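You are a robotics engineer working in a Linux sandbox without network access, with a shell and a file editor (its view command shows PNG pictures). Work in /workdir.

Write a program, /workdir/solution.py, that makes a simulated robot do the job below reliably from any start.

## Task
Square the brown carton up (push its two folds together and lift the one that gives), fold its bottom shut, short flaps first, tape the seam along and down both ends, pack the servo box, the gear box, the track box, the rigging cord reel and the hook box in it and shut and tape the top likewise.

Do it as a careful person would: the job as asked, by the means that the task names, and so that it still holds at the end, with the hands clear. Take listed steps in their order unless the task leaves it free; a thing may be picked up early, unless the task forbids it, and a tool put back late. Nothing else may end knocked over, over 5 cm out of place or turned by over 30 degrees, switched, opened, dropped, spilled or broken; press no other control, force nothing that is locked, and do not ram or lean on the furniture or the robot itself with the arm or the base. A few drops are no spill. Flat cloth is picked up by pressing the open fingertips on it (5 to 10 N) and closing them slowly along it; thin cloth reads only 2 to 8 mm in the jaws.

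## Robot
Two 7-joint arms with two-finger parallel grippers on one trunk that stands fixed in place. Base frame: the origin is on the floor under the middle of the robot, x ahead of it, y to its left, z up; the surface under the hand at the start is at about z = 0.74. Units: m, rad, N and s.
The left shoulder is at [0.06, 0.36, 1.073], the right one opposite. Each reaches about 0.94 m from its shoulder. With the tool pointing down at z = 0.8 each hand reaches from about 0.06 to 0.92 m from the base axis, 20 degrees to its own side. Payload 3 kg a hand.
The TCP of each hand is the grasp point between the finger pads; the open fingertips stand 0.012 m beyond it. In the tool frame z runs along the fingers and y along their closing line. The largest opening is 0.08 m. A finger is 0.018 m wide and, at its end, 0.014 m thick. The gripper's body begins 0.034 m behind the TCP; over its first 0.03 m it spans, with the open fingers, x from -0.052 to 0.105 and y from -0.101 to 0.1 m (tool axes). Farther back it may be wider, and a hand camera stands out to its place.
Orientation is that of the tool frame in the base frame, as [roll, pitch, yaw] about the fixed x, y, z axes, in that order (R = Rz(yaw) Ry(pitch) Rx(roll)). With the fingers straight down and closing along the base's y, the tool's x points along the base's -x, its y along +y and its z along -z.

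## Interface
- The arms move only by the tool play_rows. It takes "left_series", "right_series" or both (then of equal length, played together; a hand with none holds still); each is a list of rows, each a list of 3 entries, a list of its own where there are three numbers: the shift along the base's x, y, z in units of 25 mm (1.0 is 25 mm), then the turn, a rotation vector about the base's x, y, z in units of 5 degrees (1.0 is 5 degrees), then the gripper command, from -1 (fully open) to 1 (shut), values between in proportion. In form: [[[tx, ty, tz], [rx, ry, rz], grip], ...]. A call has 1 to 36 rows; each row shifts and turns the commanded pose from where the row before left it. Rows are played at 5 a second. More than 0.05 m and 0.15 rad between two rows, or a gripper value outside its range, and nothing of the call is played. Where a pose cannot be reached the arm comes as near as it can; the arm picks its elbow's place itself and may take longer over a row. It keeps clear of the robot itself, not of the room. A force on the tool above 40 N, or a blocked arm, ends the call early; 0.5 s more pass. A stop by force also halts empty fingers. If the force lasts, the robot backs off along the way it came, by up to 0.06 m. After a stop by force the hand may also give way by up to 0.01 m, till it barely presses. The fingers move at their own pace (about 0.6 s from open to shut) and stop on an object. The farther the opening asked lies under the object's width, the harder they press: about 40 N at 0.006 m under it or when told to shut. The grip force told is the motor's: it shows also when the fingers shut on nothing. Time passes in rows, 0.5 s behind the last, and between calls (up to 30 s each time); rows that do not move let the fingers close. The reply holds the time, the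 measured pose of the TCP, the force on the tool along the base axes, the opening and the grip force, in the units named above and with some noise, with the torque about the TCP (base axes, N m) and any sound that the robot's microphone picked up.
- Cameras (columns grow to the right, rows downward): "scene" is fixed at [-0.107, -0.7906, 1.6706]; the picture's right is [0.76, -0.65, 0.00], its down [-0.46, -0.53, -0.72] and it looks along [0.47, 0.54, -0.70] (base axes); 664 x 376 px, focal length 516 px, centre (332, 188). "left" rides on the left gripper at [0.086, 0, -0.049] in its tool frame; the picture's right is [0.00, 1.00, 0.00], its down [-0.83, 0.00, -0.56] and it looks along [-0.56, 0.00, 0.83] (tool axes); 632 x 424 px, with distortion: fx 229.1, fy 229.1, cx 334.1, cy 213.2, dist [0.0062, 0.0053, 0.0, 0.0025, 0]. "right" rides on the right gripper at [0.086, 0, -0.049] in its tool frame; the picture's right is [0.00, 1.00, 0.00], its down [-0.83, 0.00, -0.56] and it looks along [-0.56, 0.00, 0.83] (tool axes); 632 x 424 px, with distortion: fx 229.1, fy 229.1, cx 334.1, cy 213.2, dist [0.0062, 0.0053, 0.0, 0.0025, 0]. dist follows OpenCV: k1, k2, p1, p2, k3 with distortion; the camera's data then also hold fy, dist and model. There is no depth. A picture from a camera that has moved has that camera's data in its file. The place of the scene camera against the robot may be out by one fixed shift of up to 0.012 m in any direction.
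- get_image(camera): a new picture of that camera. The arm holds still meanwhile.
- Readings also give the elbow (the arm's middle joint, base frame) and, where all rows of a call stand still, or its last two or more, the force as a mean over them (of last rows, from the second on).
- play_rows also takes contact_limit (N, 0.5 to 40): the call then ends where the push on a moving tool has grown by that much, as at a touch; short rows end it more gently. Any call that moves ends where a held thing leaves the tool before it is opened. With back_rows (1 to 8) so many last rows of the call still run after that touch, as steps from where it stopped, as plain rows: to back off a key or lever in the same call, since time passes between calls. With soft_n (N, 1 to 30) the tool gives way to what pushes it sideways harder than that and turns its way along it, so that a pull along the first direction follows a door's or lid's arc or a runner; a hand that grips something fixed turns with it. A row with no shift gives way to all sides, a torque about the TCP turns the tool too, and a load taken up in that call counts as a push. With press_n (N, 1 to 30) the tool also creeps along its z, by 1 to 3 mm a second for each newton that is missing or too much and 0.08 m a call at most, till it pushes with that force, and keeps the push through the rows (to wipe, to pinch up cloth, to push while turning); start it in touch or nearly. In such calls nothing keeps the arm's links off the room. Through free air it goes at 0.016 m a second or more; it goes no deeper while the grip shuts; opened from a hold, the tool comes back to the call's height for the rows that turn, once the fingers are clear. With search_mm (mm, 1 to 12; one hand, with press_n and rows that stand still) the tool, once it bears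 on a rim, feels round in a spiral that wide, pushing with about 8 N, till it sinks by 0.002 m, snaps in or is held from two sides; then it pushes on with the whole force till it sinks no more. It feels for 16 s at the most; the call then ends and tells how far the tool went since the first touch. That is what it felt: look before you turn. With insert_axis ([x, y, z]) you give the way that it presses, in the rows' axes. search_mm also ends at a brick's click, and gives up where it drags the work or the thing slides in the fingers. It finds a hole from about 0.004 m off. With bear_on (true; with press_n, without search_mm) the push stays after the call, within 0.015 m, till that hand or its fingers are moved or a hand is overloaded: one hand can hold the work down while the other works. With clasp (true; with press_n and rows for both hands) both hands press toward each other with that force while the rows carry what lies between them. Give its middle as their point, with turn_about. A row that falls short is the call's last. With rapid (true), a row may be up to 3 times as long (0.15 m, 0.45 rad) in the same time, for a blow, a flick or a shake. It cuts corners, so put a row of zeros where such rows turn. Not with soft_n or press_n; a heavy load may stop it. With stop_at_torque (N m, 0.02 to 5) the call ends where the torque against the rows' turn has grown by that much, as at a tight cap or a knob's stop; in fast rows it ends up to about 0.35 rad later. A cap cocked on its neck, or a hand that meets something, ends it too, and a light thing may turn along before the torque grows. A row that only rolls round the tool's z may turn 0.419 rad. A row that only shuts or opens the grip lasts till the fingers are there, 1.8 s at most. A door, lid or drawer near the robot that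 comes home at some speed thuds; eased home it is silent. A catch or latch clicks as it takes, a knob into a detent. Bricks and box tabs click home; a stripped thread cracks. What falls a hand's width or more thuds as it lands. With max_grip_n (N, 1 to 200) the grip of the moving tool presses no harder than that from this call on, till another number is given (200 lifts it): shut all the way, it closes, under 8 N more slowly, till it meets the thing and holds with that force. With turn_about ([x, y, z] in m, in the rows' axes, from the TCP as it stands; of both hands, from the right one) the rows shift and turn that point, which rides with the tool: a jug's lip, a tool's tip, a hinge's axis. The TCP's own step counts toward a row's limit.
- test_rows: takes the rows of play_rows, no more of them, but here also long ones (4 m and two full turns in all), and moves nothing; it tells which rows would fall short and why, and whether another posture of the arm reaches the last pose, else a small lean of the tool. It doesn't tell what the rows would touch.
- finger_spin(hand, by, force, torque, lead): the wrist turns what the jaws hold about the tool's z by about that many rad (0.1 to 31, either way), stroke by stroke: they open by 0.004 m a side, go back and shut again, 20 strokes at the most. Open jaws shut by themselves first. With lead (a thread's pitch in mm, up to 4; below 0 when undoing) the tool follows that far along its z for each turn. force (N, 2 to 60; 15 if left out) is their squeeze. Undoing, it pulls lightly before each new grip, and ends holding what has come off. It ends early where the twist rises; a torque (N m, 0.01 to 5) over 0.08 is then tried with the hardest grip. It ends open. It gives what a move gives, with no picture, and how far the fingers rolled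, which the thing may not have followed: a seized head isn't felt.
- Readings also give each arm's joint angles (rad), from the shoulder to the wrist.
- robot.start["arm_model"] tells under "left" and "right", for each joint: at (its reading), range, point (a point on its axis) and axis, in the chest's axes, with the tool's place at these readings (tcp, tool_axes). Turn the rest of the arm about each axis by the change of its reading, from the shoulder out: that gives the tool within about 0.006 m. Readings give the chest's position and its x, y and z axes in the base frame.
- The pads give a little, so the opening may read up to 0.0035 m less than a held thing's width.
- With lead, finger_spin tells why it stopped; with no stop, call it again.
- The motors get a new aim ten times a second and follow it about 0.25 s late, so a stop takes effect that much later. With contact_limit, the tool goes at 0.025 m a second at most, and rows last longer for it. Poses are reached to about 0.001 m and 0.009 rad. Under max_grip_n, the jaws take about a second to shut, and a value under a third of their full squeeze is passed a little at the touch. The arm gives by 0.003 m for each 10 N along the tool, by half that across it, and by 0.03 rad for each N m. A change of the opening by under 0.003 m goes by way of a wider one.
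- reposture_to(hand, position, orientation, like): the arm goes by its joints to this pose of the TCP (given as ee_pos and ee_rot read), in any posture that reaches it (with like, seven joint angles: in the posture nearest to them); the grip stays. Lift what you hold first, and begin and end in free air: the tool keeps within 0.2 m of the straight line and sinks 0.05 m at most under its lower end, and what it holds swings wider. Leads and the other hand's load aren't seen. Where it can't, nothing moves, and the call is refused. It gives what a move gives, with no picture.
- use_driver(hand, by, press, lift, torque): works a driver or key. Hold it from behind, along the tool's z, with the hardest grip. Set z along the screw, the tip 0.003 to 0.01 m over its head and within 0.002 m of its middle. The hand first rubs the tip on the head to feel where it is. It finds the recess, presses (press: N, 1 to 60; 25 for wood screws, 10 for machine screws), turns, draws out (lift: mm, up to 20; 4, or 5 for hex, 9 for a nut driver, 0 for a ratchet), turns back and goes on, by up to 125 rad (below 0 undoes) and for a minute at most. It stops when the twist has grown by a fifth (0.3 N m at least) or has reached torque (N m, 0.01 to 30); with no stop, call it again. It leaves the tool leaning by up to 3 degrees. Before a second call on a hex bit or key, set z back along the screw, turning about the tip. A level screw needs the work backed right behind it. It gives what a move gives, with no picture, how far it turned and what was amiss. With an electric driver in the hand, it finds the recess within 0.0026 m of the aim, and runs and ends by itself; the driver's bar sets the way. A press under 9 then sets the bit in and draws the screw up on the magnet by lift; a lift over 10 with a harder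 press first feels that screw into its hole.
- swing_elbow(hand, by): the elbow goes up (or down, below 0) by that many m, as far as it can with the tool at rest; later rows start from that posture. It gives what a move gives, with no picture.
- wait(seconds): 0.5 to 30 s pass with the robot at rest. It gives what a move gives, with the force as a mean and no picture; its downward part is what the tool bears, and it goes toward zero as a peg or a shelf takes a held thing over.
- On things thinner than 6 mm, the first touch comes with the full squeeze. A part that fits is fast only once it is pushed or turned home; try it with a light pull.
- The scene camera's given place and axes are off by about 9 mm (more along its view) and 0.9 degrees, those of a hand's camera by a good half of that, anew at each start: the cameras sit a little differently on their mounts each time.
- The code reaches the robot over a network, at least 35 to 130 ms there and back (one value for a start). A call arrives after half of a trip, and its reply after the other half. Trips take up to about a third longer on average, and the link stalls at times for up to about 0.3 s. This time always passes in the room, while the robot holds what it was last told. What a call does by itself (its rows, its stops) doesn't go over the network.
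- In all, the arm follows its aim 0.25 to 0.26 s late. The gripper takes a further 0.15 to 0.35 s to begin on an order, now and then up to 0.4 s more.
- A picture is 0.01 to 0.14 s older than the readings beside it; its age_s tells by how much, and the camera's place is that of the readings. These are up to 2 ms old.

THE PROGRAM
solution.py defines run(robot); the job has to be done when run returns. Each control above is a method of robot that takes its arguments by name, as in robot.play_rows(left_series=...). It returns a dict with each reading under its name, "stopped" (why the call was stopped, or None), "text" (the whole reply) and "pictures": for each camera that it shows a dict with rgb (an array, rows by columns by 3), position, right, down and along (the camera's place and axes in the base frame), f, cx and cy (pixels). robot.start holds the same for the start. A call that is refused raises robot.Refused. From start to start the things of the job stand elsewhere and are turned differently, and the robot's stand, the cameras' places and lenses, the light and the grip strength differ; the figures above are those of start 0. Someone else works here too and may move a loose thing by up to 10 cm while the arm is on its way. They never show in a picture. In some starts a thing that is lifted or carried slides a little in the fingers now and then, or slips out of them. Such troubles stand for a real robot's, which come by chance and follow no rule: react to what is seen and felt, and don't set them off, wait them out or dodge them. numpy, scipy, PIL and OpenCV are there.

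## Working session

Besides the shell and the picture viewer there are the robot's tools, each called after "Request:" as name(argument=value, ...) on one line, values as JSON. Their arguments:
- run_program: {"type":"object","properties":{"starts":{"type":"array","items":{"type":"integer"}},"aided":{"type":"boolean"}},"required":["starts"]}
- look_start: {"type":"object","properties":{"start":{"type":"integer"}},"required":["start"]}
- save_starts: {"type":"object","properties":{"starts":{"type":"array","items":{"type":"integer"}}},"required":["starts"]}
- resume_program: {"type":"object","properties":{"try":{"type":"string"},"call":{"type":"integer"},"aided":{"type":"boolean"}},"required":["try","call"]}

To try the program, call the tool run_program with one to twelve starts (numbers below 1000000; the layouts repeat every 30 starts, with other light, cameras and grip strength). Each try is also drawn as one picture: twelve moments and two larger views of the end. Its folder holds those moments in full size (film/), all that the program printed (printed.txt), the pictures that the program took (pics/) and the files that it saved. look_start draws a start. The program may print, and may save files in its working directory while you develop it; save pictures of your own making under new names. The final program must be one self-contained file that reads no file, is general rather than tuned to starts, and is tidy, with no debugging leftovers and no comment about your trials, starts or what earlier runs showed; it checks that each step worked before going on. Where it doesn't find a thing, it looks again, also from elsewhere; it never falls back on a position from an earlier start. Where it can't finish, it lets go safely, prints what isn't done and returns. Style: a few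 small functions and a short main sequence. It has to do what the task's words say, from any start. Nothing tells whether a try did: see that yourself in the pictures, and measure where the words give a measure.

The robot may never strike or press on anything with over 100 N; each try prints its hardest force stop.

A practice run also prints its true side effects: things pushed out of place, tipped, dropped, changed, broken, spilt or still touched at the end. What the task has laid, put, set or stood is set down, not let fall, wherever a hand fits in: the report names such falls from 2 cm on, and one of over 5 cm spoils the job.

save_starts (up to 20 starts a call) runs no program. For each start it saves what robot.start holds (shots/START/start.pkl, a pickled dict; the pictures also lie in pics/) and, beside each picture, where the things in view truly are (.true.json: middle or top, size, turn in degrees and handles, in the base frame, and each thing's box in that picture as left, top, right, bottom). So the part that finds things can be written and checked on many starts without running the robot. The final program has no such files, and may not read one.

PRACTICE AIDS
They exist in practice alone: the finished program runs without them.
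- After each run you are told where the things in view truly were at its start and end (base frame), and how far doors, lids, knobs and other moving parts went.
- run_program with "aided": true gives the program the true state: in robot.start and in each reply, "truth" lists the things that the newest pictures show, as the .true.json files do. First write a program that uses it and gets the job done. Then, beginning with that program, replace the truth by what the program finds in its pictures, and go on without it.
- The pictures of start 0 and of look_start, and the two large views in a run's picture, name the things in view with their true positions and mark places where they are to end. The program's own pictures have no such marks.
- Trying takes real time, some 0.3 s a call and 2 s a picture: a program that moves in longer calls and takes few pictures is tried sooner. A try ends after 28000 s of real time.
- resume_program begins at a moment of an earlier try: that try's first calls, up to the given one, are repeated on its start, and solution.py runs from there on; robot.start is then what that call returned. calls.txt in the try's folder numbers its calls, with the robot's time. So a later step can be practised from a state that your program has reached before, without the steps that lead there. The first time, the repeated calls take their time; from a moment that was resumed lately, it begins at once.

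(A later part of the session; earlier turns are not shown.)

View /workdir/v/a.png

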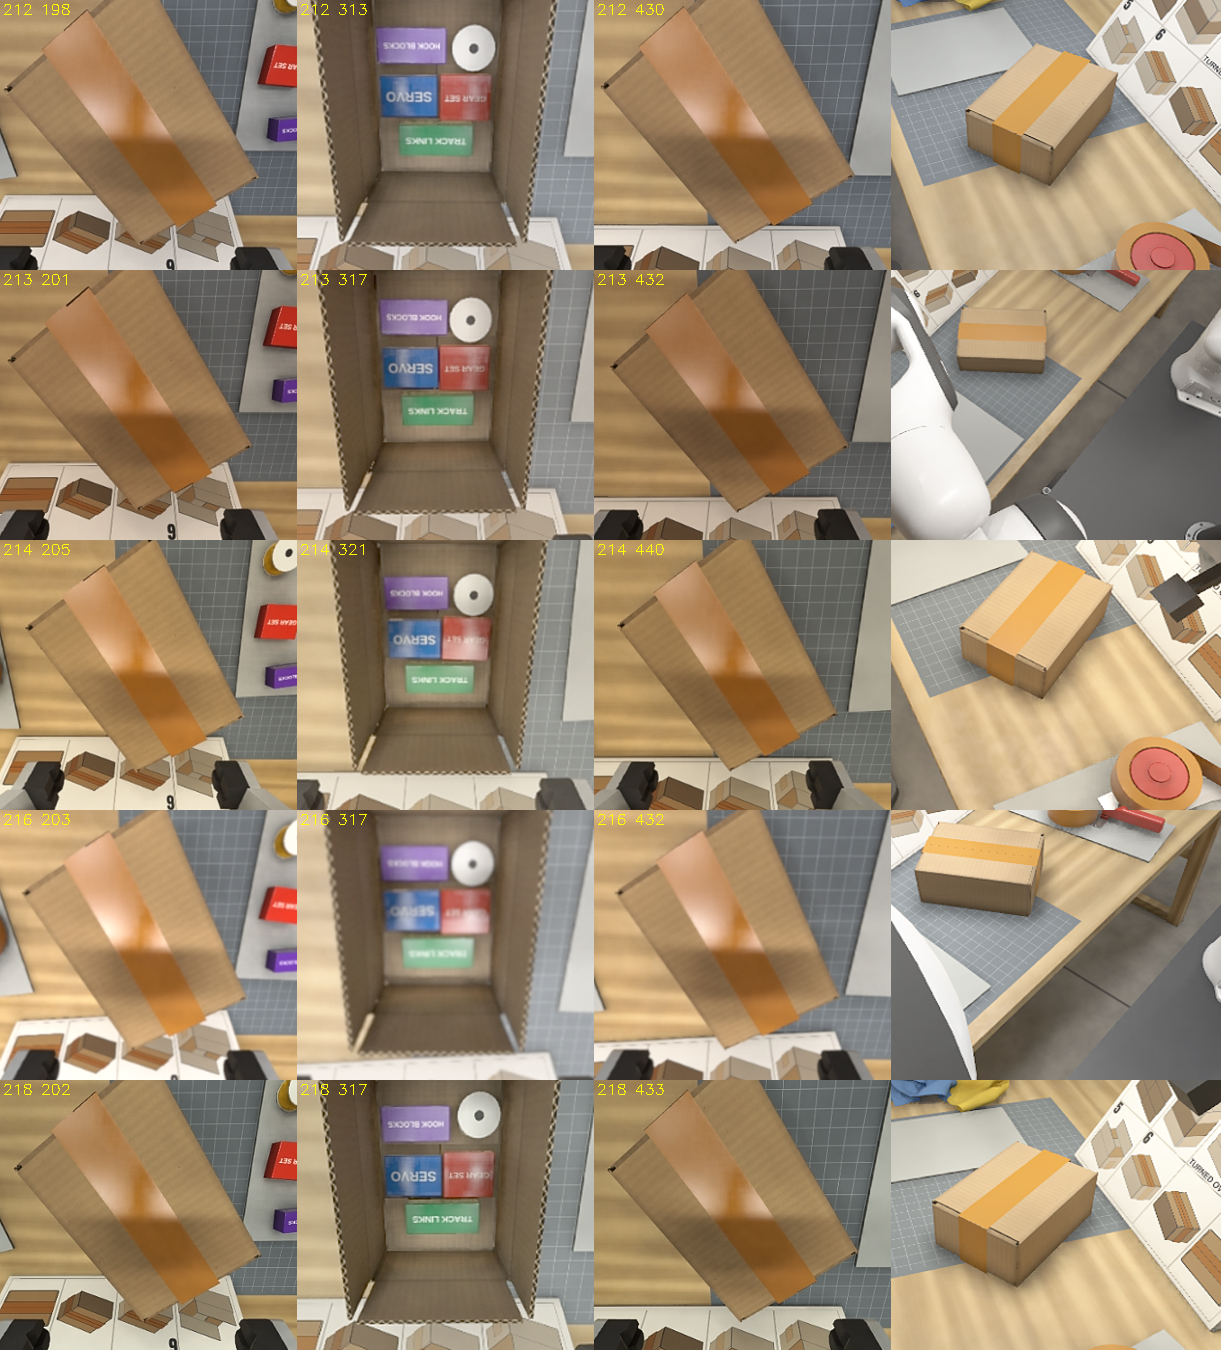

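Request:
run_program(starts=[220,221,222,223,225,226,228,229,230,231])

```text
start 220: the program ran to its end; ended at 883 s after 378 calls; force stops 0; side effects: none; picture: runs/067_start220/film.png
truly, at the start (base frame, m): brown carton middle [0.525, -0.137, 0.742], turned -97.0 degrees; servo box middle [0.555, 0.145, 0.759], turned -86.0 degrees; brown carton inside top [0.486, -0.132, 0.813], turned -97.0 degrees; gear box middle [0.555, 0.045, 0.758], turned -95.0 degrees; track box middle [0.465, 0.137, 0.76], turned -93.0 degrees; rigging cord reel middle [0.465, 0.035, 0.76], turned 90.0 degrees; hook box middle [0.642, 0.08, 0.761], turned -84.0 degrees; goods board middle [0.55, 0.095, 0.743], turned -90.0 degrees; brown carton back top flap middle [0.589, -0.285, 0.751], turned to 0.0 degrees (shut 90.0, open 0.0); brown carton right top flap middle [0.582, -0.315, 0.744], turned to -0.0 degrees (shut 90.0, open 0.0); blue bench towel middle [0.545, 0.34, 0.756]; brown carton back wall middle [0.508, -0.276, 0.751], turned to 178.0 degrees (shut 90.0, open 0.0); brown carton right wall middle [0.505, -0.306, 0.744], turned to 2.0 degrees (shut 90.0, open 0.0); leaflet middle [0.84, -0.24, 0.873], turned -95.0 degrees; red tape gun middle [0.542, -0.485, 0.775], turned 0.0 degrees; yellow duster middle [0.685, 0.308, 0.756]
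truly, at the end (base frame, m): brown carton middle [0.493, -0.122, 0.787], turned 32.0 degrees; servo box middle [0.551, -0.207, 0.756], turned -57.0 degrees; track box middle [0.575, -0.155, 0.761], turned -58.0 degrees; red tape gun middle [0.544, -0.484, 0.775], turned 2.0 degrees; brown carton back top flap middle [0.551, -0.214, 0.833], turned to 89.8 degrees (shut 90.0, open 0.0); tape gun board middle [0.54, -0.485, 0.743], turned -90.0 degrees; brown carton left top flap middle [0.476, -0.218, 0.829], turned to 90.0 degrees (shut 90.0, open 0.0); blue bench towel middle [0.545, 0.34, 0.756]; brown carton back wall middle [0.57, -0.244, 0.787], turned to 90.1 degrees (shut 90.0, open 0.0); goods board middle [0.55, 0.095, 0.743], turned -90.0 degrees; yellow duster middle [0.685, 0.308, 0.756]; brown carton left wall middle [0.446, -0.238, 0.787], turned to 89.9 degrees (shut 90.0, open 0.0); brown carton front top flap middle [0.512, -0.153, 0.833], turned to 90.3 degrees (shut 90.0, open 0.0); brown carton right top flap middle [0.588, -0.148, 0.829], turned to 90.0 degrees (shut 90.0, open 0.0); brown carton back bottom flap middle [0.551, -0.214, 0.742], turned to 90.0 degrees (shut 90.0, open 0.0); leaflet middle [0.84, -0.24, 0.873], turned -95.0 degrees
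truly, parts that move: brown carton back top flap turns from 90 (shut) to 0 (open) degrees: 0 at the start, -0.5 to 90 on the way, 89.8 at the end; brown carton right top flap turns from 90 (shut) to 0 (open) degrees: -0 at the start, -1.5 to 134 on the way, 90 at the end; brown carton back wall turns from 90 (shut) to 0 (open) degrees: 178 at the start, 45 to 178 on the way, 90.1 at the end; brown carton right wall turns from 90 (shut) to 0 (open) degrees: 2 at the start, 2 to 135 on the way, 89.9 at the end; brown carton left bottom flap turns from 90 (shut) to 0 (open) degrees: 0 at the start, 0 to 134.4 on the way, 89.7 at the end; brown carton left wall turns from 90 (shut) to 0 (open) degrees: 2 at the start, 2 to 135 on the way, 89.9 at the end; brown carton front bottom flap turns from 90 (shut) to 0 (open) degrees: 0 at the start, 0 to 90.3 on the way, 90 at the end; brown carton left top flap turns from 90 (shut) to 0 (open) degrees: 0 at the start, -0.9 to 134.2 on the way, 90 at the end
The carton is packed and taped.

start 221: the program ran to its end; ended at 876 s after 383 calls; force stops 0; side effects: none; picture: runs/067_start221/film.png
truly, at the start (base frame, m): brown carton middle [0.505, -0.143, 0.742], turned -93.0 degrees; servo box middle [0.455, 0.145, 0.759], turned -86.0 degrees; brown carton inside top [0.465, -0.141, 0.813], turned -93.0 degrees; gear box middle [0.455, 0.045, 0.758], turned -95.0 degrees; track box middle [0.365, 0.137, 0.76], turned -93.0 degrees; rigging cord reel middle [0.365, 0.035, 0.76], turned 90.0 degrees; hook box middle [0.542, 0.08, 0.761], turned -84.0 degrees; brown carton back top flap middle [0.579, -0.287, 0.751], turned to 0.0 degrees (shut 90.0, open 0.0); brown carton right top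 flap middle [0.574, -0.317, 0.744], turned to -0.0 degrees (shut 90.0, open 0.0); brown carton back wall middle [0.498, -0.283, 0.751], turned to 178.0 degrees (shut 90.0, open 0.0); brown carton right wall middle [0.497, -0.313, 0.744], turned to 2.0 degrees (shut 90.0, open 0.0); brown carton back bottom flap middle [0.417, -0.279, 0.751], turned to 0.0 degrees (shut 90.0, open 0.0); brown carton right bottom flap middle [0.419, -0.309, 0.744], turned to -0.0 degrees (shut 90.0, open 0.0); leaflet middle [0.754, -0.221, 0.873], turned -86.0 degrees; red tape gun middle [0.461, -0.491, 0.775], turned 1.0 degrees; yellow duster middle [0.585, 0.309, 0.756]
truly, at the end (base frame, m): brown carton middle [0.453, -0.116, 0.787], turned 32.0 degrees; servo box middle [0.509, -0.202, 0.756], turned -58.0 degrees; track box middle [0.533, -0.151, 0.761], turned -59.0 degrees; red tape gun middle [0.46, -0.486, 0.775], turned 2.0 degrees; brown carton back top flap middle [0.51, -0.207, 0.833], turned to 89.7 degrees (shut 90.0, open 0.0); yellow duster middle [0.585, 0.309, 0.756]; tape gun board middle [0.46, -0.491, 0.743], turned -89.0 degrees; brown carton back wall middle [0.529, -0.238, 0.787], turned to 90.1 degrees (shut 90.0, open 0.0); brown carton left top flap middle [0.435, -0.212, 0.829], turned to 90.0 degrees (shut 90.0, open 0.0); blue bench towel middle [0.445, 0.34, 0.756]; goods board middle [0.45, 0.095, 0.743], turned -90.0 degrees; leaflet middle [0.754, -0.221, 0.873], turned -86.0 degrees; brown carton right top flap middle [0.547, -0.142, 0.829], turned to 90.0 degrees (shut 90.0, open 0.0); brown carton front top flap middle [0.472, -0.146, 0.833], turned to 90.3 degrees (shut 90.0, open 0.0); brown carton left wall middle [0.404, -0.231, 0.787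], turned to 89.9 degrees (shut 90.0, open 0.0)
truly, parts that move: brown carton back top flap turns from 90 (shut) to 0 (open) degrees: 0 at the start, -0.7 to 89.9 on the way, 89.7 at the end; brown carton right top flap turns from 90 (shut) to 0 (open) degrees: -0 at the start, -0 to 134.2 on the way, 90 at the end; brown carton back wall turns from 90 (shut) to 0 (open) degrees: 178 at the start, 45 to 178 on the way, 90.1 at the end; brown carton right wall turns from 90 (shut) to 0 (open) degrees: 2 at the start, 2 to 135 on the way, 89.9 at the end; brown carton back bottom flap turns from 90 (shut) to 0 (open) degrees: 0 at the start, -0.1 to 90 on the way, 90 at the end; brown carton right bottom flap turns from 90 (shut) to 0 (open) degrees: -0 at the start, -0 to 134.3 on the way, 89.7 at the end; brown carton left wall turns from 90 (shut) to 0 (open) degrees: 2 at the start, 2 to 135 on the way, 89.9 at the end; brown carton left bottom flap turns from 90 (shut) to 0 (open) degrees: 0 at the start, 0 to 134 on the way, 89.7 at the end
The carton is packed and taped.

start 222: the program ran to its end; ended at 467 s after 201 calls; force stops 0; side effects: none; picture: runs/067_start222/film.png
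truly, at the start (base frame, m): brown carton middle [0.604, -0.191, 0.742], turned -99.0 degrees; servo box middle [0.605, 0.095, 0.759], turned -86.0 degrees; brown carton inside top [0.565, -0.185, 0.813], turned -99.0 degrees; gear box middle [0.605, -0.005, 0.758], turned -95.0 degrees; track box middle [0.515, 0.087, 0.76], turned -93.0 degrees; rigging cord reel middle [0.515, -0.015, 0.76], turned 90.0 degrees; hook box middle [0.692, 0.03, 0.761], turned -84.0 degrees; blue bench towel middle [0.595, 0.29, 0.756]; goods board middle [0.6, 0.045, 0.743], turned -90.0 degrees; brown carton back wall middle [0.581, -0.329, 0.751], turned to 178.0 degrees (shut 90.0, open 0.0); brown carton right wall middle [0.576, -0.359, 0.744], turned to 2.0 degrees (shut 90.0, open 0.0); brown carton back bottom flap middle [0.5, -0.316, 0.751], turned to 0.0 degrees (shut 90.0, open 0.0); brown carton back top flap middle [0.661, -0.343, 0.751], turned to 0.0 degrees (shut 90.0, open 0.0); brown carton right bottom flap middle [0.499, -0.346, 0.744], turned to -0.0 degrees (shut 90.0, open 0.0); brown carton right top flap middle [0.652, -0.372, 0.744], turned to -0.0 degrees (shut 90.0, open 0.0); yellow duster middle [0.735, 0.259, 0.756]
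truly, at the end (base frame, m): brown carton middle [0.543, -0.156, 0.789], turned 0.0 degrees; servo box middle [0.548, -0.256, 0.757], turned -91.0 degrees; gear box middle [0.605, -0.005, 0.758], turned -95.0 degrees; track box middle [0.515, 0.087, 0.76], turned -93.0 degrees; rigging cord reel middle [0.515, -0.015, 0.76], turned 90.0 degrees; hook box middle [0.692, 0.03, 0.761], turned -84.0 degrees; brown carton back top flap middle [0.543, -0.3, 0.869], turned to 1.0 degrees (shut 90.0, open 0.0); brown carton front top flap middle [0.543, -0.157, 0.87], turned to 0.3 degrees (shut 90.0, open 0.0); brown carton right top flap middle [0.645, -0.229, 0.865], turned to 0.0 degrees (shut 90.0, open 0.0); brown carton left top flap middle [0.441, -0.228, 0.865], turned to -0.0 degrees (shut 90.0, open 0.0); brown carton back wall middle [0.543, -0.3, 0.787], turned to 90.4 degrees (shut 90.0, open 0.0); brown carton right wall middle [0.645, -0.229, 0.788], turned to 89.6 degrees (shut 90.0, open 0.0); brown carton left wall middle [0.441, -0.228, 0.788], turned to 89.6 degrees (shut 90.0, open 0.0); brown carton right bottom flap middle [0.609, -0.228, 0.746], turned to 89.9 degrees (shut 90.0, open 0.0); brown carton left bottom flap middle [0.477, -0.227, 0.746], turned to 89.9 degrees (shut 90.0, open 0.0); brown carton front bottom flap middle [0.543, -0.192, 0.743], turned to 90.2 degrees (shut 90.0, open 0.0)
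truly, parts that move: brown carton back wall turns from 90 (shut) to 0 (open) degrees: 178 at the start, 45 to 178 on the way, 90.4 at the end; brown carton right wall turns from 90 (shut) to 0 (open) degrees: 2 at the start, 2 to 135 on the way, 89.6 at the end; brown carton back bottom flap turns from 90 (shut) to 0 (open) degrees: 0 at the start, -0.1 to 89.9 on the way, 89.6 at the end; brown carton back top flap turns from 90 (shut) to 0 (open) degrees: 0 at the start, 0 to 1.1 on the way, 1 at the end; brown carton right bottom flap turns from 90 (shut) to 0 (open) degrees: -0 at the start, -0 to 134.2 on the way, 89.9 at the end; brown carton right top flap turns from 90 (shut) to 0 (open) degrees: -0 at the start, -0 to -0 on the way, 0 at the end; brown carton left bottom flap turns from 90 (shut) to 0 (open) degrees: 0 at the start, 0 to 134.3 on the way, 89.9 at the end; brown carton front bottom flap turns from 90 (shut) to 0 (open) degrees: 0 at the start, 0 to 90.3 on the way, 90.2 at the end
Mishap: a hand fell short
Not done: packing it, folding its top, taping its top

start 223: the program ran to its end; ended at 902 s after 383 calls; force stops 0; side effects: none; picture: runs/067_start223/film.png
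truly, at the start (base frame, m): brown carton middle [0.494, -0.091, 0.742], turned -84.0 degrees; servo box middle [0.519, 0.186, 0.759], turned -88.0 degrees; brown carton inside top [0.455, -0.095, 0.813], turned -84.0 degrees; gear box middle [0.515, 0.086, 0.758], turned -97.0 degrees; track box middle [0.428, 0.181, 0.76], turned -95.0 degrees; rigging cord reel middle [0.425, 0.079, 0.76], turned 88.0 degrees; hook box middle [0.603, 0.119, 0.761], turned -86.0 degrees; yellow duster middle [0.635, 0.358, 0.756]; goods board middle [0.512, 0.136, 0.743], turned -92.0 degrees; brown carton back top flap middle [0.589, -0.222, 0.751], turned to 0.0 degrees (shut 90.0, open 0.0); brown carton right top flap middle [0.588, -0.253, 0.744], turned to -0.0 degrees (shut 90.0, open 0.0); blue bench towel middle [0.495, 0.39, 0.756]; brown carton back wall middle [0.508, -0.23, 0.751], turned to 178.0 degrees (shut 90.0, open 0.0); brown carton right wall middle [0.511, -0.26, 0.744], turned to 2.0 degrees (shut 90.0, open 0.0); red tape gun middle [0.486, -0.463, 0.775], turned 2.0 degrees; brown carton right bottom flap middle [0.434, -0.268, 0.744], turned to -0.0 degrees (shut 90.0, open 0.0)
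truly, at the end (base frame, m): brown carton middle [0.491, -0.069, 0.787], turned 35.0 degrees; servo box middle [0.55, -0.15, 0.756], turned -56.0 degrees; track box middle [0.57, -0.098, 0.761], turned -54.0 degrees; red tape gun middle [0.486, -0.463, 0.775], turned 3.0 degrees; goods board middle [0.512, 0.136, 0.743], turned -92.0 degrees; tape gun board middle [0.485, -0.464, 0.743], turned -88.0 degrees; yellow duster middle [0.635, 0.358, 0.756]; brown carton back top flap middle [0.553, -0.158, 0.833], turned to 89.9 degrees (shut 90.0, open 0.0); brown carton right top flap middle [0.586, -0.09, 0.829], turned to 90.0 degrees (shut 90.0, open 0.0); blue bench towel middle [0.495, 0.39, 0.756]; brown carton left top flap middle [0.478, -0.166, 0.829], turned to 90.0 degrees (shut 90.0, open 0.0); brown carton front top flap middle [0.511, -0.098, 0.833], turned to 90.3 degrees (shut 90.0, open 0.0); brown carton back wall middle [0.573, -0.187, 0.787], turned to 90.1 degrees (shut 90.0, open 0.0); brown carton right wall middle [0.616, -0.07, 0.787], turned to 89.9 degrees (shut 90.0, open 0.0); brown carton left wall middle [0.448, -0.186, 0.787], turned to 89.9 degrees (shut 90.0, open 0.0); blue club t-shirt middle [0.655, -0.715, 0.771]
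truly, parts that move: brown carton back top flap turns from 90 (shut) to 0 (open) degrees: 0 at the start, -0.7 to 90.1 on the way, 89.9 at the end; brown carton right top flap turns from 90 (shut) to 0 (open) degrees: -0 at the start, -0.8 to 134.3 on the way, 90 at the end; brown carton back wall turns from 90 (shut) to 0 (open) degrees: 178 at the start, 45 to 178 on the way, 90.1 at the end; brown carton right wall turns from 90 (shut) to 0 (open) degrees: 2 at the start, 2 to 135 on the way, 89.9 at the end; brown carton right bottom flap turns from 90 (shut) to 0 (open) degrees: -0 at the start, -0 to 134.2 on the way, 89.7 at the end; brown carton left wall turns from 90 (shut) to 0 (open) degrees: 2 at the start, 2 to 135 on the way, 89.9 at the end; brown carton left top flap turns from 90 (shut) to 0 (open) degrees: 0 at the start, -1.5 to 134.2 on the way, 90 at the end; brown carton left bottom flap turns from 90 (shut) to 0 (open) degrees: 0 at the start, 0 to 134.2 on the way, 89.7 at the end
The carton is packed and taped.

start 225: the program ran to its end; ended at 909 s after 385 calls; force stops 0; side effects: none; picture: runs/067_start225/film.png
truly, at the start (base frame, m): brown carton middle [0.431, -0.084, 0.742], turned -84.0 degrees; servo box middle [0.437, 0.191, 0.759], turned -84.0 degrees; brown carton inside top [0.392, -0.088, 0.813], turned -84.0 degrees; gear box middle [0.44, 0.092, 0.758], turned -93.0 degrees; track box middle [0.347, 0.18, 0.76], turned -91.0 degrees; rigging cord reel middle [0.351, 0.078, 0.76], turned 92.0 degrees; hook box middle [0.526, 0.13, 0.761], turned -82.0 degrees; brown carton back top flap middle [0.526, -0.215, 0.751], turned to 0.0 degrees (shut 90.0, open 0.0); brown carton back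 wall middle [0.445, -0.223, 0.751], turned to 178.0 degrees (shut 90.0, open 0.0); brown carton right top flap middle [0.525, -0.245, 0.744], turned to -0.0 degrees (shut 90.0, open 0.0); brown carton right wall middle [0.448, -0.253, 0.744], turned to 2.0 degrees (shut 90.0, open 0.0); brown carton back bottom flap middle [0.364, -0.231, 0.751], turned to 0.0 degrees (shut 90.0, open 0.0); brown carton right bottom flap middle [0.371, -0.261, 0.744], turned to -0.0 degrees (shut 90.0, open 0.0); brown carton front top flap middle [0.512, -0.076, 0.742], turned to 0.0 degrees (shut 90.0, open 0.0); brown carton left top flap middle [0.505, -0.046, 0.748], turned to 0.0 degrees (shut 90.0, open 0.0); brown carton left wall middle [0.428, -0.054, 0.748], turned to 2.0 degrees (shut 90.0, open 0.0)
truly, at the end (base frame, m): brown carton middle [0.445, -0.069, 0.787], turned 36.0 degrees; servo box middle [0.507, -0.15, 0.756], turned -54.0 degrees; brown carton inside top [0.487, -0.127, 0.748], turned 36.0 degrees; track box middle [0.526, -0.097, 0.761], turned -55.0 degrees; red tape gun middle [0.459, -0.436, 0.775], turned 11.0 degrees; tape gun board middle [0.455, -0.44, 0.743], turned -81.0 degrees; yellow duster middle [0.585, 0.358, 0.756]; goods board middle [0.434, 0.141, 0.743], turned -88.0 degrees; brown carton right top flap middle [0.54, -0.089, 0.829], turned to 90.0 degrees (shut 90.0, open 0.0); brown carton back top flap middle [0.508, -0.157, 0.833], turned to 89.8 degrees (shut 90.0, open 0.0); brown carton back wall middle [0.529, -0.186, 0.787], turned to 90.1 degrees (shut 90.0, open 0.0); brown carton front top flap middle [0.466, -0.098, 0.833], turned to 90.3 degrees (shut 90.0, open 0.0); brown carton right wall middle [0.57, -0.068,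 0.787], turned to 89.9 degrees (shut 90.0, open 0.0); brown carton left top flap middle [0.433, -0.166, 0.829], turned to 90.0 degrees (shut 90.0, open 0.0); blue bench towel middle [0.445, 0.39, 0.756]; blue club t-shirt middle [0.605, -0.715, 0.771]
truly, parts that move: brown carton back top flap turns from 90 (shut) to 0 (open) degrees: 0 at the start, -0.4 to 90.1 on the way, 89.8 at the end; brown carton back wall turns from 90 (shut) to 0 (open) degrees: 178 at the start, 45 to 178 on the way, 90.1 at the end; brown carton right top flap turns from 90 (shut) to 0 (open) degrees: -0 at the start, -0 to 134.2 on the way, 90 at the end; brown carton right wall turns from 90 (shut) to 0 (open) degrees: 2 at the start, 2 to 135 on the way, 89.9 at the end; brown carton back bottom flap turns from 90 (shut) to 0 (open) degrees: 0 at the start, 0 to 90.2 on the way, 90 at the end; brown carton right bottom flap turns from 90 (shut) to 0 (open) degrees: -0 at the start, -0 to 134.6 on the way, 89.7 at the end; brown carton front top flap turns from 90 (shut) to 0 (open) degrees: 0 at the start, -0.6 to 90.3 on the way, 90.3 at the end; brown carton left top flap turns from 90 (shut) to 0 (open) degrees: 0 at the start, -0.9 to 134.3 on the way, 90 at the end
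The carton is packed and taped.

start 226: the program ran to its end; ended at 1095 s after 484 calls; force stops 0; side effects: none; picture: runs/067_start226/film.png
truly, at the start (base frame, m): brown carton middle [0.512, -0.082, 0.742], turned -88.0 degrees; servo box middle [0.505, 0.195, 0.759], turned -86.0 degrees; brown carton inside top [0.472, -0.083, 0.813], turned -88.0 degrees; gear box middle [0.505, 0.095, 0.758], turned -95.0 degrees; track box middle [0.415, 0.187, 0.76], turned -93.0 degrees; rigging cord reel middle [0.415, 0.085, 0.76], turned 90.0 degrees; hook box middle [0.592, 0.13, 0.761], turned -84.0 degrees; brown carton back top flap middle [0.597, -0.219, 0.751], turned to 0.0 degrees (shut 90.0, open 0.0); leaflet middle [0.804, -0.185, 0.873], turned -91.0 degrees; yellow duster middle [0.635, 0.358, 0.756]; brown carton back wall middle [0.516, -0.222, 0.751], turned to 178.0 degrees (shut 90.0, open 0.0); brown carton front top flap middle [0.593, -0.079, 0.742], turned to 0.0 degrees (shut 90.0, open 0.0); brown carton left top flap middle [0.588, -0.049, 0.748], turned to 0.0 degrees (shut 90.0, open 0.0); brown carton right wall middle [0.517, -0.252, 0.744], turned to 2.0 degrees (shut 90.0, open 0.0); brown carton left wall middle [0.511, -0.052, 0.748], turned to 2.0 degrees (shut 90.0, open 0.0); blue bench towel middle [0.495, 0.39, 0.756]
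truly, at the end (base frame, m): brown carton middle [0.488, -0.075, 0.787], turned 35.0 degrees; servo box middle [0.548, -0.158, 0.756], turned -55.0 degrees; track box middle [0.571, -0.103, 0.761], turned -55.0 degrees; red tape gun middle [0.514, -0.477, 0.775], turned 5.0 degrees; tape gun board middle [0.515, -0.48, 0.743], turned -88.0 degrees; goods board middle [0.5, 0.145, 0.743], turned -90.0 degrees; yellow duster middle [0.635, 0.358, 0.756]; brown carton back top flap middle [0.55, -0.164, 0.833], turned to 89.9 degrees (shut 90.0, open 0.0); brown carton left top flap middle [0.475, -0.172, 0.829], turned to 90.0 degrees (shut 90.0, open 0.0); brown carton right top flap middle [0.584, -0.097, 0.829], turned to 90.0 degrees (shut 90.0, open 0.0); blue bench towel middle [0.495, 0.39, 0.756]; brown carton back wall middle [0.57, -0.193, 0.787], turned to 90.1 degrees (shut 90.0, open 0.0); brown carton front top flap middle [0.509, -0.105, 0.833], turned to 90.3 degrees (shut 90.0, open 0.0); brown carton right wall middle [0.613, -0.077, 0.787], turned to 89.9 degrees (shut 90.0, open 0.0); brown carton left wall middle [0.446, -0.192, 0.787], turned to 89.9 degrees (shut 90.0, open 0.0); blue club t-shirt middle [0.655, -0.715, 0.771]
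truly, parts that move: brown carton back top flap turns from 90 (shut) to 0 (open) degrees: 0 at the start, -0.9 to 90.1 on the way, 89.9 at the end; brown carton back wall turns from 90 (shut) to 0 (open) degrees: 178 at the start, 45 to 178 on the way, 90.1 at the end; brown carton front top flap turns from 90 (shut) to 0 (open) degrees: 0 at the start, -0.1 to 90.3 on the way, 90.3 at the end; brown carton left top flap turns from 90 (shut) to 0 (open) degrees: 0 at the start, -1.2 to 134.4 on the way, 90 at the end; brown carton right wall turns from 90 (shut) to 0 (open) degrees: 2 at the start, 2 to 135 on the way, 89.9 at the end; brown carton left wall turns from 90 (shut) to 0 (open) degrees: 2 at the start, 2 to 135 on the way, 89.9 at the end; brown carton left bottom flap turns from 90 (shut) to 0 (open) degrees: 0 at the start, 0 to 134.2 on the way, 89.7 at the end; brown carton front bottom flap turns from 90 (shut) to 0 (open) degrees: 0 at the start, 0 to 90.3 on the way, 90 at the end
Mishap: stopped in row 10 (right hand): the force on the tool changed by as much as was asked; the commanded pose now lies on the row's line, as far along as the tool got
Mishap: stopped in row 7 (left hand): the held thing left the tool; the commanded pose is now the measured one
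Mishap: the servo box has been moved
Mishap: stopped in row 7 (left hand): the held thing left the tool; the commanded pose is now the measured one
Mishap: stopped in row 7 (left hand): the held thing left the tool; the commanded pose is now the measured one
The carton is packed and taped.

start 228: the program ran to its end; ended at 905 s after 392 calls; force stops 0; side effects: none; picture: runs/067_start228/film.png
truly, at the start (base frame, m): brown carton middle [0.541, -0.181, 0.742], turned -78.0 degrees; servo box middle [0.555, 0.095, 0.759], turned -86.0 degrees; brown carton inside top [0.503, -0.189, 0.813], turned -78.0 degrees; gear box middle [0.555, -0.005, 0.758], turned -95.0 degrees; track box middle [0.465, 0.087, 0.76], turned -93.0 degrees; rigging cord reel middle [0.465, -0.015, 0.76], turned 90.0 degrees; hook box middle [0.642, 0.03, 0.761], turned -84.0 degrees; brown carton back bottom flap middle [0.491, -0.335, 0.751], turned to 0.0 degrees (shut 90.0, open 0.0); brown carton back wall middle [0.57, -0.318, 0.751], turned to 178.0 degrees (shut 90.0, open 0.0); brown carton front bottom flap middle [0.462, -0.198, 0.742], turned to 0.0 degrees (shut 90.0, open 0.0); red tape gun middle [0.536, -0.55, 0.775], turned 0.0 degrees; brown carton back top flap middle [0.65, -0.301, 0.751], turned to 0.0 degrees (shut 90.0, open 0.0); brown carton left bottom flap middle [0.459, -0.168, 0.748], turned to 0.0 degrees (shut 90.0, open 0.0); tape gun board middle [0.535, -0.55, 0.743], turned -90.0 degrees; goods board middle [0.55, 0.045, 0.743], turned -90.0 degrees; blue bench towel middle [0.545, 0.29, 0.756]
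truly, at the end (base frame, m): brown carton middle [0.492, -0.173, 0.787], turned 30.0 degrees; servo box middle [0.543, -0.26, 0.756], turned -61.0 degrees; track box middle [0.57, -0.21, 0.761], turned -60.0 degrees; brown carton back top flap middle [0.546, -0.267, 0.833], turned to 89.8 degrees (shut 90.0, open 0.0); brown carton left top flap middle [0.47, -0.268, 0.829], turned to 90.0 degrees (shut 90.0, open 0.0); red tape gun middle [0.532, -0.548, 0.775], turned 2.0 degrees; brown carton back wall middle [0.563, -0.298, 0.787], turned to 90.1 degrees (shut 90.0, open 0.0); blue bench towel middle [0.545, 0.29, 0.756]; brown carton right top flap middle [0.585, -0.203, 0.829], turned to 90.0 degrees (shut 90.0, open 0.0); brown carton front top flap middle [0.51, -0.204, 0.833], turned to 90.3 degrees (shut 90.0, open 0.0); yellow duster middle [0.685, 0.259, 0.756]; tape gun board middle [0.535, -0.55, 0.743], turned -90.0 degrees; brown carton left wall middle [0.439, -0.286, 0.787], turned to 89.9 degrees (shut 90.0, open 0.0); goods board middle [0.55, 0.045, 0.743], turned -90.0 degrees; brown carton back bottom flap middle [0.546, -0.267, 0.742], turned to 90.0 degrees (shut 90.0, open 0.0); brown carton right wall middle [0.616, -0.186, 0.787], turned to 89.9 degrees (shut 90.0, open 0.0)
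truly, parts that move: brown carton back bottom flap turns from 90 (shut) to 0 (open) degrees: 0 at the start, 0 to 90.1 on the way, 90 at the end; brown carton back wall turns from 90 (shut) to 0 (open) degrees: 178 at the start, 45 to 178 on the way, 90.1 at the end; brown carton front bottom flap turns from 90 (shut) to 0 (open) degrees: 0 at the start, 0 to 90.3 on the way, 90 at the end; brown carton back top flap turns from 90 (shut) to 0 (open) degrees: 0 at the start, -0.3 to 90 on the way, 89.8 at the end; brown carton left bottom flap turns from 90 (shut) to 0 (open) degrees: 0 at the start, 0 to 134.1 on the way, 89.7 at the end; brown carton left wall turns from 90 (shut) to 0 (open) degrees: 2 at the start, 2 to 135 on the way, 89.9 at the end; brown carton left top flap turns from 90 (shut) to 0 (open) degrees: 0 at the start, -1.4 to 134.2 on the way, 90 at the end; brown carton front top flap turns from 90 (shut) to 0 (open) degrees: 0 at the start, -0.4 to 90.3 on the way, 90.3 at the end
The carton is packed and taped.

start 229: the program ran to its end; ended at 928 s after 387 calls; force stops 0; side effects: none; picture: runs/067_start229/film.png
truly, at the start (base frame, m): brown carton middle [0.497, -0.191, 0.742], turned -91.0 degrees; servo box middle [0.486, 0.086, 0.759], turned -84.0 degrees; brown carton inside top [0.458, -0.191, 0.813], turned -91.0 degrees; gear box middle [0.489, -0.014, 0.758], turned -93.0 degrees; track box middle [0.396, 0.075, 0.76], turned -91.0 degrees; rigging cord reel middle [0.399, -0.027, 0.76], turned 92.0 degrees; hook box middle [0.575, 0.023, 0.761], turned -82.0 degrees; brown carton back wall middle [0.496, -0.331, 0.751], turned to 178.0 degrees (shut 90.0, open 0.0); brown carton back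 top flap middle [0.577, -0.332, 0.751], turned to 0.0 degrees (shut 90.0, open 0.0); brown carton right wall middle [0.495, -0.361, 0.744], turned to 2.0 degrees (shut 90.0, open 0.0); yellow duster middle [0.635, 0.258, 0.756]; brown carton back bottom flap middle [0.414, -0.33, 0.751], turned to 0.0 degrees (shut 90.0, open 0.0); brown carton right bottom flap middle [0.418, -0.36, 0.744], turned to -0.0 degrees (shut 90.0, open 0.0); red tape gun middle [0.518, -0.553, 0.775], turned -2.0 degrees; brown carton front top flap middle [0.579, -0.192, 0.742], turned to 0.0 degrees (shut 90.0, open 0.0); goods board middle [0.482, 0.036, 0.743], turned -88.0 degrees
truly, at the end (base frame, m): brown carton middle [0.497, -0.161, 0.787], turned 30.0 degrees; servo box middle [0.55, -0.247, 0.756], turned -61.0 degrees; track box middle [0.575, -0.196, 0.761], turned -60.0 degrees; brown carton back top flap middle [0.551, -0.255, 0.833], turned to 89.8 degrees (shut 90.0, open 0.0); red tape gun middle [0.519, -0.551, 0.775], turned 0.0 degrees; brown carton left top flap middle [0.475, -0.256, 0.829], turned to 90.0 degrees (shut 90.0, open 0.0); brown carton back wall middle [0.569, -0.286, 0.787], turned to 90.1 degrees (shut 90.0, open 0.0); yellow duster middle [0.635, 0.258, 0.756]; blue bench towel middle [0.495, 0.29, 0.756]; brown carton front top flap middle [0.515, -0.192, 0.833], turned to 90.3 degrees (shut 90.0, open 0.0); brown carton right top flap middle [0.59, -0.191, 0.829], turned to 90.0 degrees (shut 90.0, open 0.0); tape gun board middle [0.517, -0.553, 0.743], turned -92.0 degrees; brown carton left wall middle [0.444, -0.274, 0.787], turned to 89.9 degrees (shut 90.0, open 0.0); leaflet middle [0.8, -0.275, 0.873], turned -90.0 degrees; goods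 board middle [0.482, 0.036, 0.743], turned -88.0 degrees; brown carton back bottom flap middle [0.551, -0.255, 0.742], turned to 90.0 degrees (shut 90.0, open 0.0)
truly, parts that move: brown carton back wall turns from 90 (shut) to 0 (open) degrees: 178 at the start, 45 to 178 on the way, 90.1 at the end; brown carton back top flap turns from 90 (shut) to 0 (open) degrees: 0 at the start, -0.6 to 90.1 on the way, 89.8 at the end; brown carton right wall turns from 90 (shut) to 0 (open) degrees: 2 at the start, 2 to 135.1 on the way, 89.9 at the end; brown carton back bottom flap turns from 90 (shut) to 0 (open) degrees: 0 at the start, 0 to 90 on the way, 90 at the end; brown carton right bottom flap turns from 90 (shut) to 0 (open) degrees: -0 at the start, -0 to 134.6 on the way, 89.7 at the end; brown carton front top flap turns from 90 (shut) to 0 (open) degrees: 0 at the start, -0.1 to 90.3 on the way, 90.3 at the end; brown carton left wall turns from 90 (shut) to 0 (open) degrees: 2 at the start, 2 to 135.1 on the way, 89.9 at the end; brown carton left bottom flap turns from 90 (shut) to 0 (open) degrees: 0 at the start, 0 to 134 on the way, 89.7 at the end
The carton is packed and taped.

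start 230: the program ran to its end; ended at 471 s after 200 calls; force stops 0; side effects: none; picture: runs/067_start230/film.png
truly, at the start (base frame, m): brown carton middle [0.61, -0.191, 0.742], turned -88.0 degrees; servo box middle [0.602, 0.088, 0.759], turned -83.0 degrees; brown carton inside top [0.57, -0.192, 0.813], turned -88.0 degrees; gear box middle [0.607, -0.012, 0.758], turned -92.0 degrees; track box middle [0.513, 0.075, 0.76], turned -90.0 degrees; rigging cord reel middle [0.518, -0.026, 0.76], turned 93.0 degrees; hook box middle [0.692, 0.028, 0.761], turned -81.0 degrees; brown carton back bottom flap middle [0.532, -0.333, 0.751], turned to 0.0 degrees (shut 90.0, open 0.0); brown carton front bottom flap middle [0.528, -0.193, 0.742], turned to 0.0 degrees (shut 90.0, open 0.0); brown carton left bottom flap middle [0.531, -0.163, 0.748], turned to 0.0 degrees (shut 90.0, open 0.0); brown carton back wall middle [0.613, -0.331, 0.751], turned to 178.0 degrees (shut 90.0, open 0.0); brown carton left wall middle [0.609, -0.161, 0.748], turned to 2.0 degrees (shut 90.0, open 0.0); brown carton back top flap middle [0.695, -0.328, 0.751], turned to 0.0 degrees (shut 90.0, open 0.0); brown carton front top flap middle [0.691, -0.189, 0.742], turned to 0.0 degrees (shut 90.0, open 0.0); brown carton left top flap middle [0.686, -0.159, 0.748], turned to 0.0 degrees (shut 90.0, open 0.0); goods board middle [0.6, 0.038, 0.743], turned -87.0 degrees
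truly, at the end (base frame, m): brown carton middle [0.551, -0.159, 0.789], turned -1.0 degrees; servo box middle [0.554, -0.26, 0.757], turned -91.0 degrees; gear box middle [0.607, -0.012, 0.758], turned -92.0 degrees; track box middle [0.513, 0.075, 0.76], turned -90.0 degrees; rigging cord reel middle [0.518, -0.026, 0.76], turned 93.0 degrees; hook box middle [0.692, 0.028, 0.761], turned -81.0 degrees; brown carton back top flap middle [0.55, -0.303, 0.869], turned to 0.8 degrees (shut 90.0, open 0.0); brown carton front top flap middle [0.551, -0.16, 0.87], turned to 0.3 degrees (shut 90.0, open 0.0); brown carton right top flap middle [0.652, -0.233, 0.865], turned to 0.0 degrees (shut 90.0, open 0.0); brown carton left top flap middle [0.449, -0.23, 0.865], turned to -0.0 degrees (shut 90.0, open 0.0); brown carton back wall middle [0.55, -0.303, 0.787], turned to 90.3 degrees (shut 90.0, open 0.0); brown carton right wall middle [0.652, -0.232, 0.788], turned to 89.7 degrees (shut 90.0, open 0.0); brown carton left wall middle [0.449, -0.23, 0.788], turned to 89.7 degrees (shut 90.0, open 0.0); brown carton right bottom flap middle [0.617, -0.231, 0.746], turned to 89.9 degrees (shut 90.0, open 0.0); brown carton left bottom flap middle [0.484, -0.23, 0.746], turned to 89.9 degrees (shut 90.0, open 0.0); brown carton front bottom flap middle [0.551, -0.194, 0.743], turned to 90.2 degrees (shut 90.0, open 0.0)
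truly, parts that move: brown carton back bottom flap turns from 90 (shut) to 0 (open) degrees: 0 at the start, -0.1 to 89.9 on the way, 89.5 at the end; brown carton front bottom flap turns from 90 (shut) to 0 (open) degrees: 0 at the start, 0 to 90.3 on the way, 90.2 at the end; brown carton left bottom flap turns from 90 (shut) to 0 (open) degrees: 0 at the start, 0 to 134.3 on the way, 89.9 at the end; brown carton back wall turns from 90 (shut) to 0 (open) degrees: 178 at the start, 45 to 178 on the way, 90.3 at the end; brown carton left wall turns from 90 (shut) to 0 (open) degrees: 2 at the start, 2 to 135 on the way, 89.7 at the end; brown carton back top flap turns from 90 (shut) to 0 (open) degrees: 0 at the start, -0.1 to 1 on the way, 0.8 at the end; brown carton front top flap turns from 90 (shut) to 0 (open) degrees: 0 at the start, 0 to 1.2 on the way, 0.3 at the end; brown carton left top flap turns from 90 (shut) to 0 (open) degrees: 0 at the start, 0 to 0 on the way, -0 at the end
Mishap: a hand fell short
Not done: packing it, folding its top, taping its top

start 231: the program ran to its end; ended at 998 s after 453 calls; force stops 0; side effects: none; picture: runs/067_start231/film.png
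truly, at the start (base frame, m): brown carton middle [0.503, -0.135, 0.742], turned -100.0 degrees; servo box middle [0.522, 0.145, 0.759], turned -87.0 degrees; brown carton inside top [0.464, -0.127, 0.813], turned -100.0 degrees; gear box middle [0.52, 0.045, 0.758], turned -96.0 degrees; track box middle [0.432, 0.138, 0.76], turned -94.0 degrees; rigging cord reel middle [0.43, 0.036, 0.76], turned 89.0 degrees; hook box middle [0.608, 0.078, 0.761], turned -85.0 degrees; brown carton back top flap middle [0.557, -0.287, 0.751], turned to 0.0 degrees (shut 90.0, open 0.0); brown carton right top flap middle [0.548, -0.316, 0.744], turned to -0.0 degrees (shut 90.0, open 0.0); leaflet middle [0.803, -0.225, 0.873], turned -90.0 degrees; brown carton back wall middle [0.477, -0.272, 0.751], turned to 178.0 degrees (shut 90.0, open 0.0); brown carton right wall middle [0.472, -0.302, 0.744], turned to 2.0 degrees (shut 90.0, open 0.0); yellow duster middle [0.635, 0.309, 0.756]; red tape gun middle [0.507, -0.49, 0.775], turned -6.0 degrees; brown carton front top flap middle [0.583, -0.149, 0.742], turned to 0.0 degrees (shut 90.0, open 0.0); blue bench towel middle [0.495, 0.34, 0.756]
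truly, at the end (base frame, m): brown carton middle [0.492, -0.116, 0.787], turned 32.0 degrees; servo box middle [0.548, -0.202, 0.756], turned -58.0 degrees; track box middle [0.574, -0.15, 0.761], turned -58.0 degrees; red tape gun middle [0.51, -0.488, 0.775], turned -6.0 degrees; brown carton back top flap middle [0.549, -0.208, 0.833], turned to 89.7 degrees (shut 90.0, open 0.0); yellow duster middle [0.635, 0.309, 0.756]; tape gun board middle [0.506, -0.49, 0.743], turned -96.0 degrees; brown carton left top flap middle [0.474, -0.212, 0.829], turned to 90.0 degrees (shut 90.0, open 0.0); goods board middle [0.516, 0.095, 0.743], turned -91.0 degrees; brown carton back wall middle [0.568, -0.238, 0.787], turned to 90.1 degrees (shut 90.0, open 0.0); blue bench towel middle [0.495, 0.34, 0.756]; brown carton left wall middle [0.444, -0.231, 0.787], turned to 89.9 degrees (shut 90.0, open 0.0); brown carton front top flap middle [0.511, -0.147, 0.833], turned to 90.3 degrees (shut 90.0, open 0.0); brown carton right top flap middle [0.586, -0.142, 0.829], turned to 90.0 degrees (shut 90.0, open 0.0); leaflet middle [0.803, -0.225, 0.873], turned -90.0 degrees
truly, parts that move: brown carton back top flap turns from 90 (shut) to 0 (open) degrees: 0 at the start, -0.9 to 89.9 on the way, 89.7 at the end; brown carton right top flap turns from 90 (shut) to 0 (open) degrees: -0 at the start, -0 to 134.2 on the way, 90 at the end; brown carton back wall turns from 90 (shut) to 0 (open) degrees: 178 at the start, 45 to 178 on the way, 90.1 at the end; brown carton right wall turns from 90 (shut) to 0 (open) degrees: 2 at the start, 2 to 135 on the way, 89.9 at the end; brown carton front top flap turns from 90 (shut) to 0 (open) degrees: 0 at the start, -0.5 to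 90.3 on the way, 90.3 at the end; brown carton left bottom flap turns from 90 (shut) to 0 (open) degrees: 0 at the start, 0 to 134.1 on the way, 89.7 at the end; brown carton left wall turns from 90 (shut) to 0 (open) degrees: 2 at the start, 2 to 135 on the way, 89.9 at the end; brown carton front bottom flap turns from 90 (shut) to 0 (open) degrees: 0 at the start, 0 to 90.3 on the way, 90 at the end
Mishap: the hook box has been moved
Mishap: the hook box has been moved
Mishap: the hook box has been moved
Mishap: stopped in row 7 (left hand): the held thing left the tool; the commanded pose is now the measured one
The carton is packed and taped.
```

```bash
cd /workdir && tail -22 runs/067_start222/calls.txt; echo; tail -16 runs/067_start230/calls.txt; ls runs/067_start222/pics | tail -12; cat ik.py | head -60
```

```text
180 431.5 s play_rows
181 432.6 s reposture_to
182 434.8 s play_rows
183 434.8 s get_image
184 438.5 s play_rows
185 439.5 s reposture_to
186 441.9 s play_rows
187 442.0 s get_image
188 443.4 s play_rows
189 443.4 s get_image
190 447.1 s play_rows
191 447.1 s get_image
192 449.5 s play_rows
193 451.5 s play_rows
194 453.6 s play_rows
195 456.6 s play_rows
196 460.2 s play_rows
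197 462.1 s play_rows
198 463.1 s play_rows
199 465.2 s play_rows
200 466.3 s wait
201 467.1 s play_rows

185 446.0 s play_rows
186 446.0 s get_image
187 447.4 s play_rows
188 447.5 s get_image
189 451.1 s play_rows
190 451.2 s get_image
191 453.6 s play_rows
192 455.6 s play_rows
193 457.5 s play_rows
194 460.6 s play_rows
195 464.2 s play_rows
196 466.3 s play_rows
197 467.5 s play_rows
198 468.7 s play_rows
199 469.8 s wait
200 470.5 s play_rows
154_left.json
154_left.png
199_right.json
199_right.png
222_right.json
222_right.png
226_left.json
226_left.png
229_left.json
229_left.png
231_left.json
231_left.png
import numpy as np, pickle
from scipy.spatial.transform import Rotation as Rot
np.set_printoptions(precision=3, suppress=True, linewidth=170)
X,Y,Z=np.eye(3)
def V(*a): return np.array(a,float)
def unit(v): return np.asarray(v,float)/np.linalg.norm(v)
def rot(axis,deg): return Rot.from_rotvec(unit(axis)*np.radians(deg)).as_matrix()
def frame(z,x):
    z=unit(z); x=unit(x-z*np.dot(x,z)); return np.column_stack([x,np.cross(z,x),z])
def sind(a): return np.sin(np.radians(a))
def cosd(a): return np.cos(np.radians(a))
DOWN=frame(-Z,-X)
S=pickle.load(open('/workdir/shots/3/start.pkl','rb')); CH=V(0,0,1.073)
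def rod(a,t):
    K=np.array([[0,-a[2],a[1]],[a[2],0,-a[0]],[-a[1],a[0],0]]); return np.eye(3)+np.sin(t)*K+(1-np.cos(t))*K@K
class Arm:
    def __init__(s,h):
        m=S['arm_model'][h]; s.at=V(*m['at']); s.ax=[unit(a) for a in m['axis']]; s.pt=np.array(m['point'])+CH
        s.lo,s.hi=np.array(m['range']).T; s.tcp=V(*m['tcp'])+CH; s.R0=Rot.from_matrix(np.array(m['tool_axes']).T).as_matrix()
    def fk(s,q):
        R=np.eye(3); t=np.zeros(3); A=[];P=[]
        for i in range(7):
            A.append(R@s.ax[i]); P.append(R@s.pt[i]+t)
            Ri=rod(s.ax[i],q[i]-s.at[i]); t=t+R@(s.pt[i]-Ri@s.pt[i]); R=R@Ri
        return R@s.tcp+t,R@s.R0,np.array(A),np.array(P)
    def ik(s,p,R,q,n=25):
        q=q.copy()
        for it in range(n):
            p0,R0,A,P=s.fk(q); e=np.r_[p-p0,.3*Rot.from_matrix(R@R0.T).as_rotvec()]
            J=np.vstack([np.cross(A,p0-P).T,.3*A.T])
            g=-.03*(q-s.at)*V(1,0,1,0,.3,0,0)+.15*(np.exp(-(q-s.lo)/.15)-np.exp(-(s.hi-q)/.15))
            Ji=J.T@np.linalg.inv(J@J.T+1e-4*np.eye(6))
            dq=Ji@e+(np.eye(7)-Ji@J)@g*(it<n-4)
            q=np.clip(q+dq/max(1,np.abs(dq).max()/.3),s.lo,s.hi)
        p0,R0,A,P=s.fk(q)
        return q,np.linalg.norm(p-p0)+.3*Rot.from_matrix(R@R0.T).magnitude(),P
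    def path(s,way,q=None,show=True,step=.2):
        q=s.at.copy() if q is None else q; worst=9
        for k,(p,R) in enumerate(way):
            p0,R0,_,_=s.fk(q); rv=Rot.from_matrix(R@R0.T).as_rotvec()
            n=int(max(np.linalg.norm(rv)/step,np.linalg.norm(p-p0)/.08))+1
            for f in np.arange(1,n+1)/n:
                q,e,P=s.ik(p0+(p-p0)*f,Rot.from_rotvec(rv*f).as_matrix()@R0,q,25 if f==1 else 8)
            mg=np.minimum(q-s.lo,s.hi-q); worst=min(worst,mg.min() if e<.003 else -e)
            if show: print(k,'q',q,'err %.3f'%e,'marg %.2f j%d'%(mg.min(),mg.argmin()+1),'elb',P[3],'wr',P[4])
        return q,worst
L,Rr=Arm('left'),Arm('right')
```

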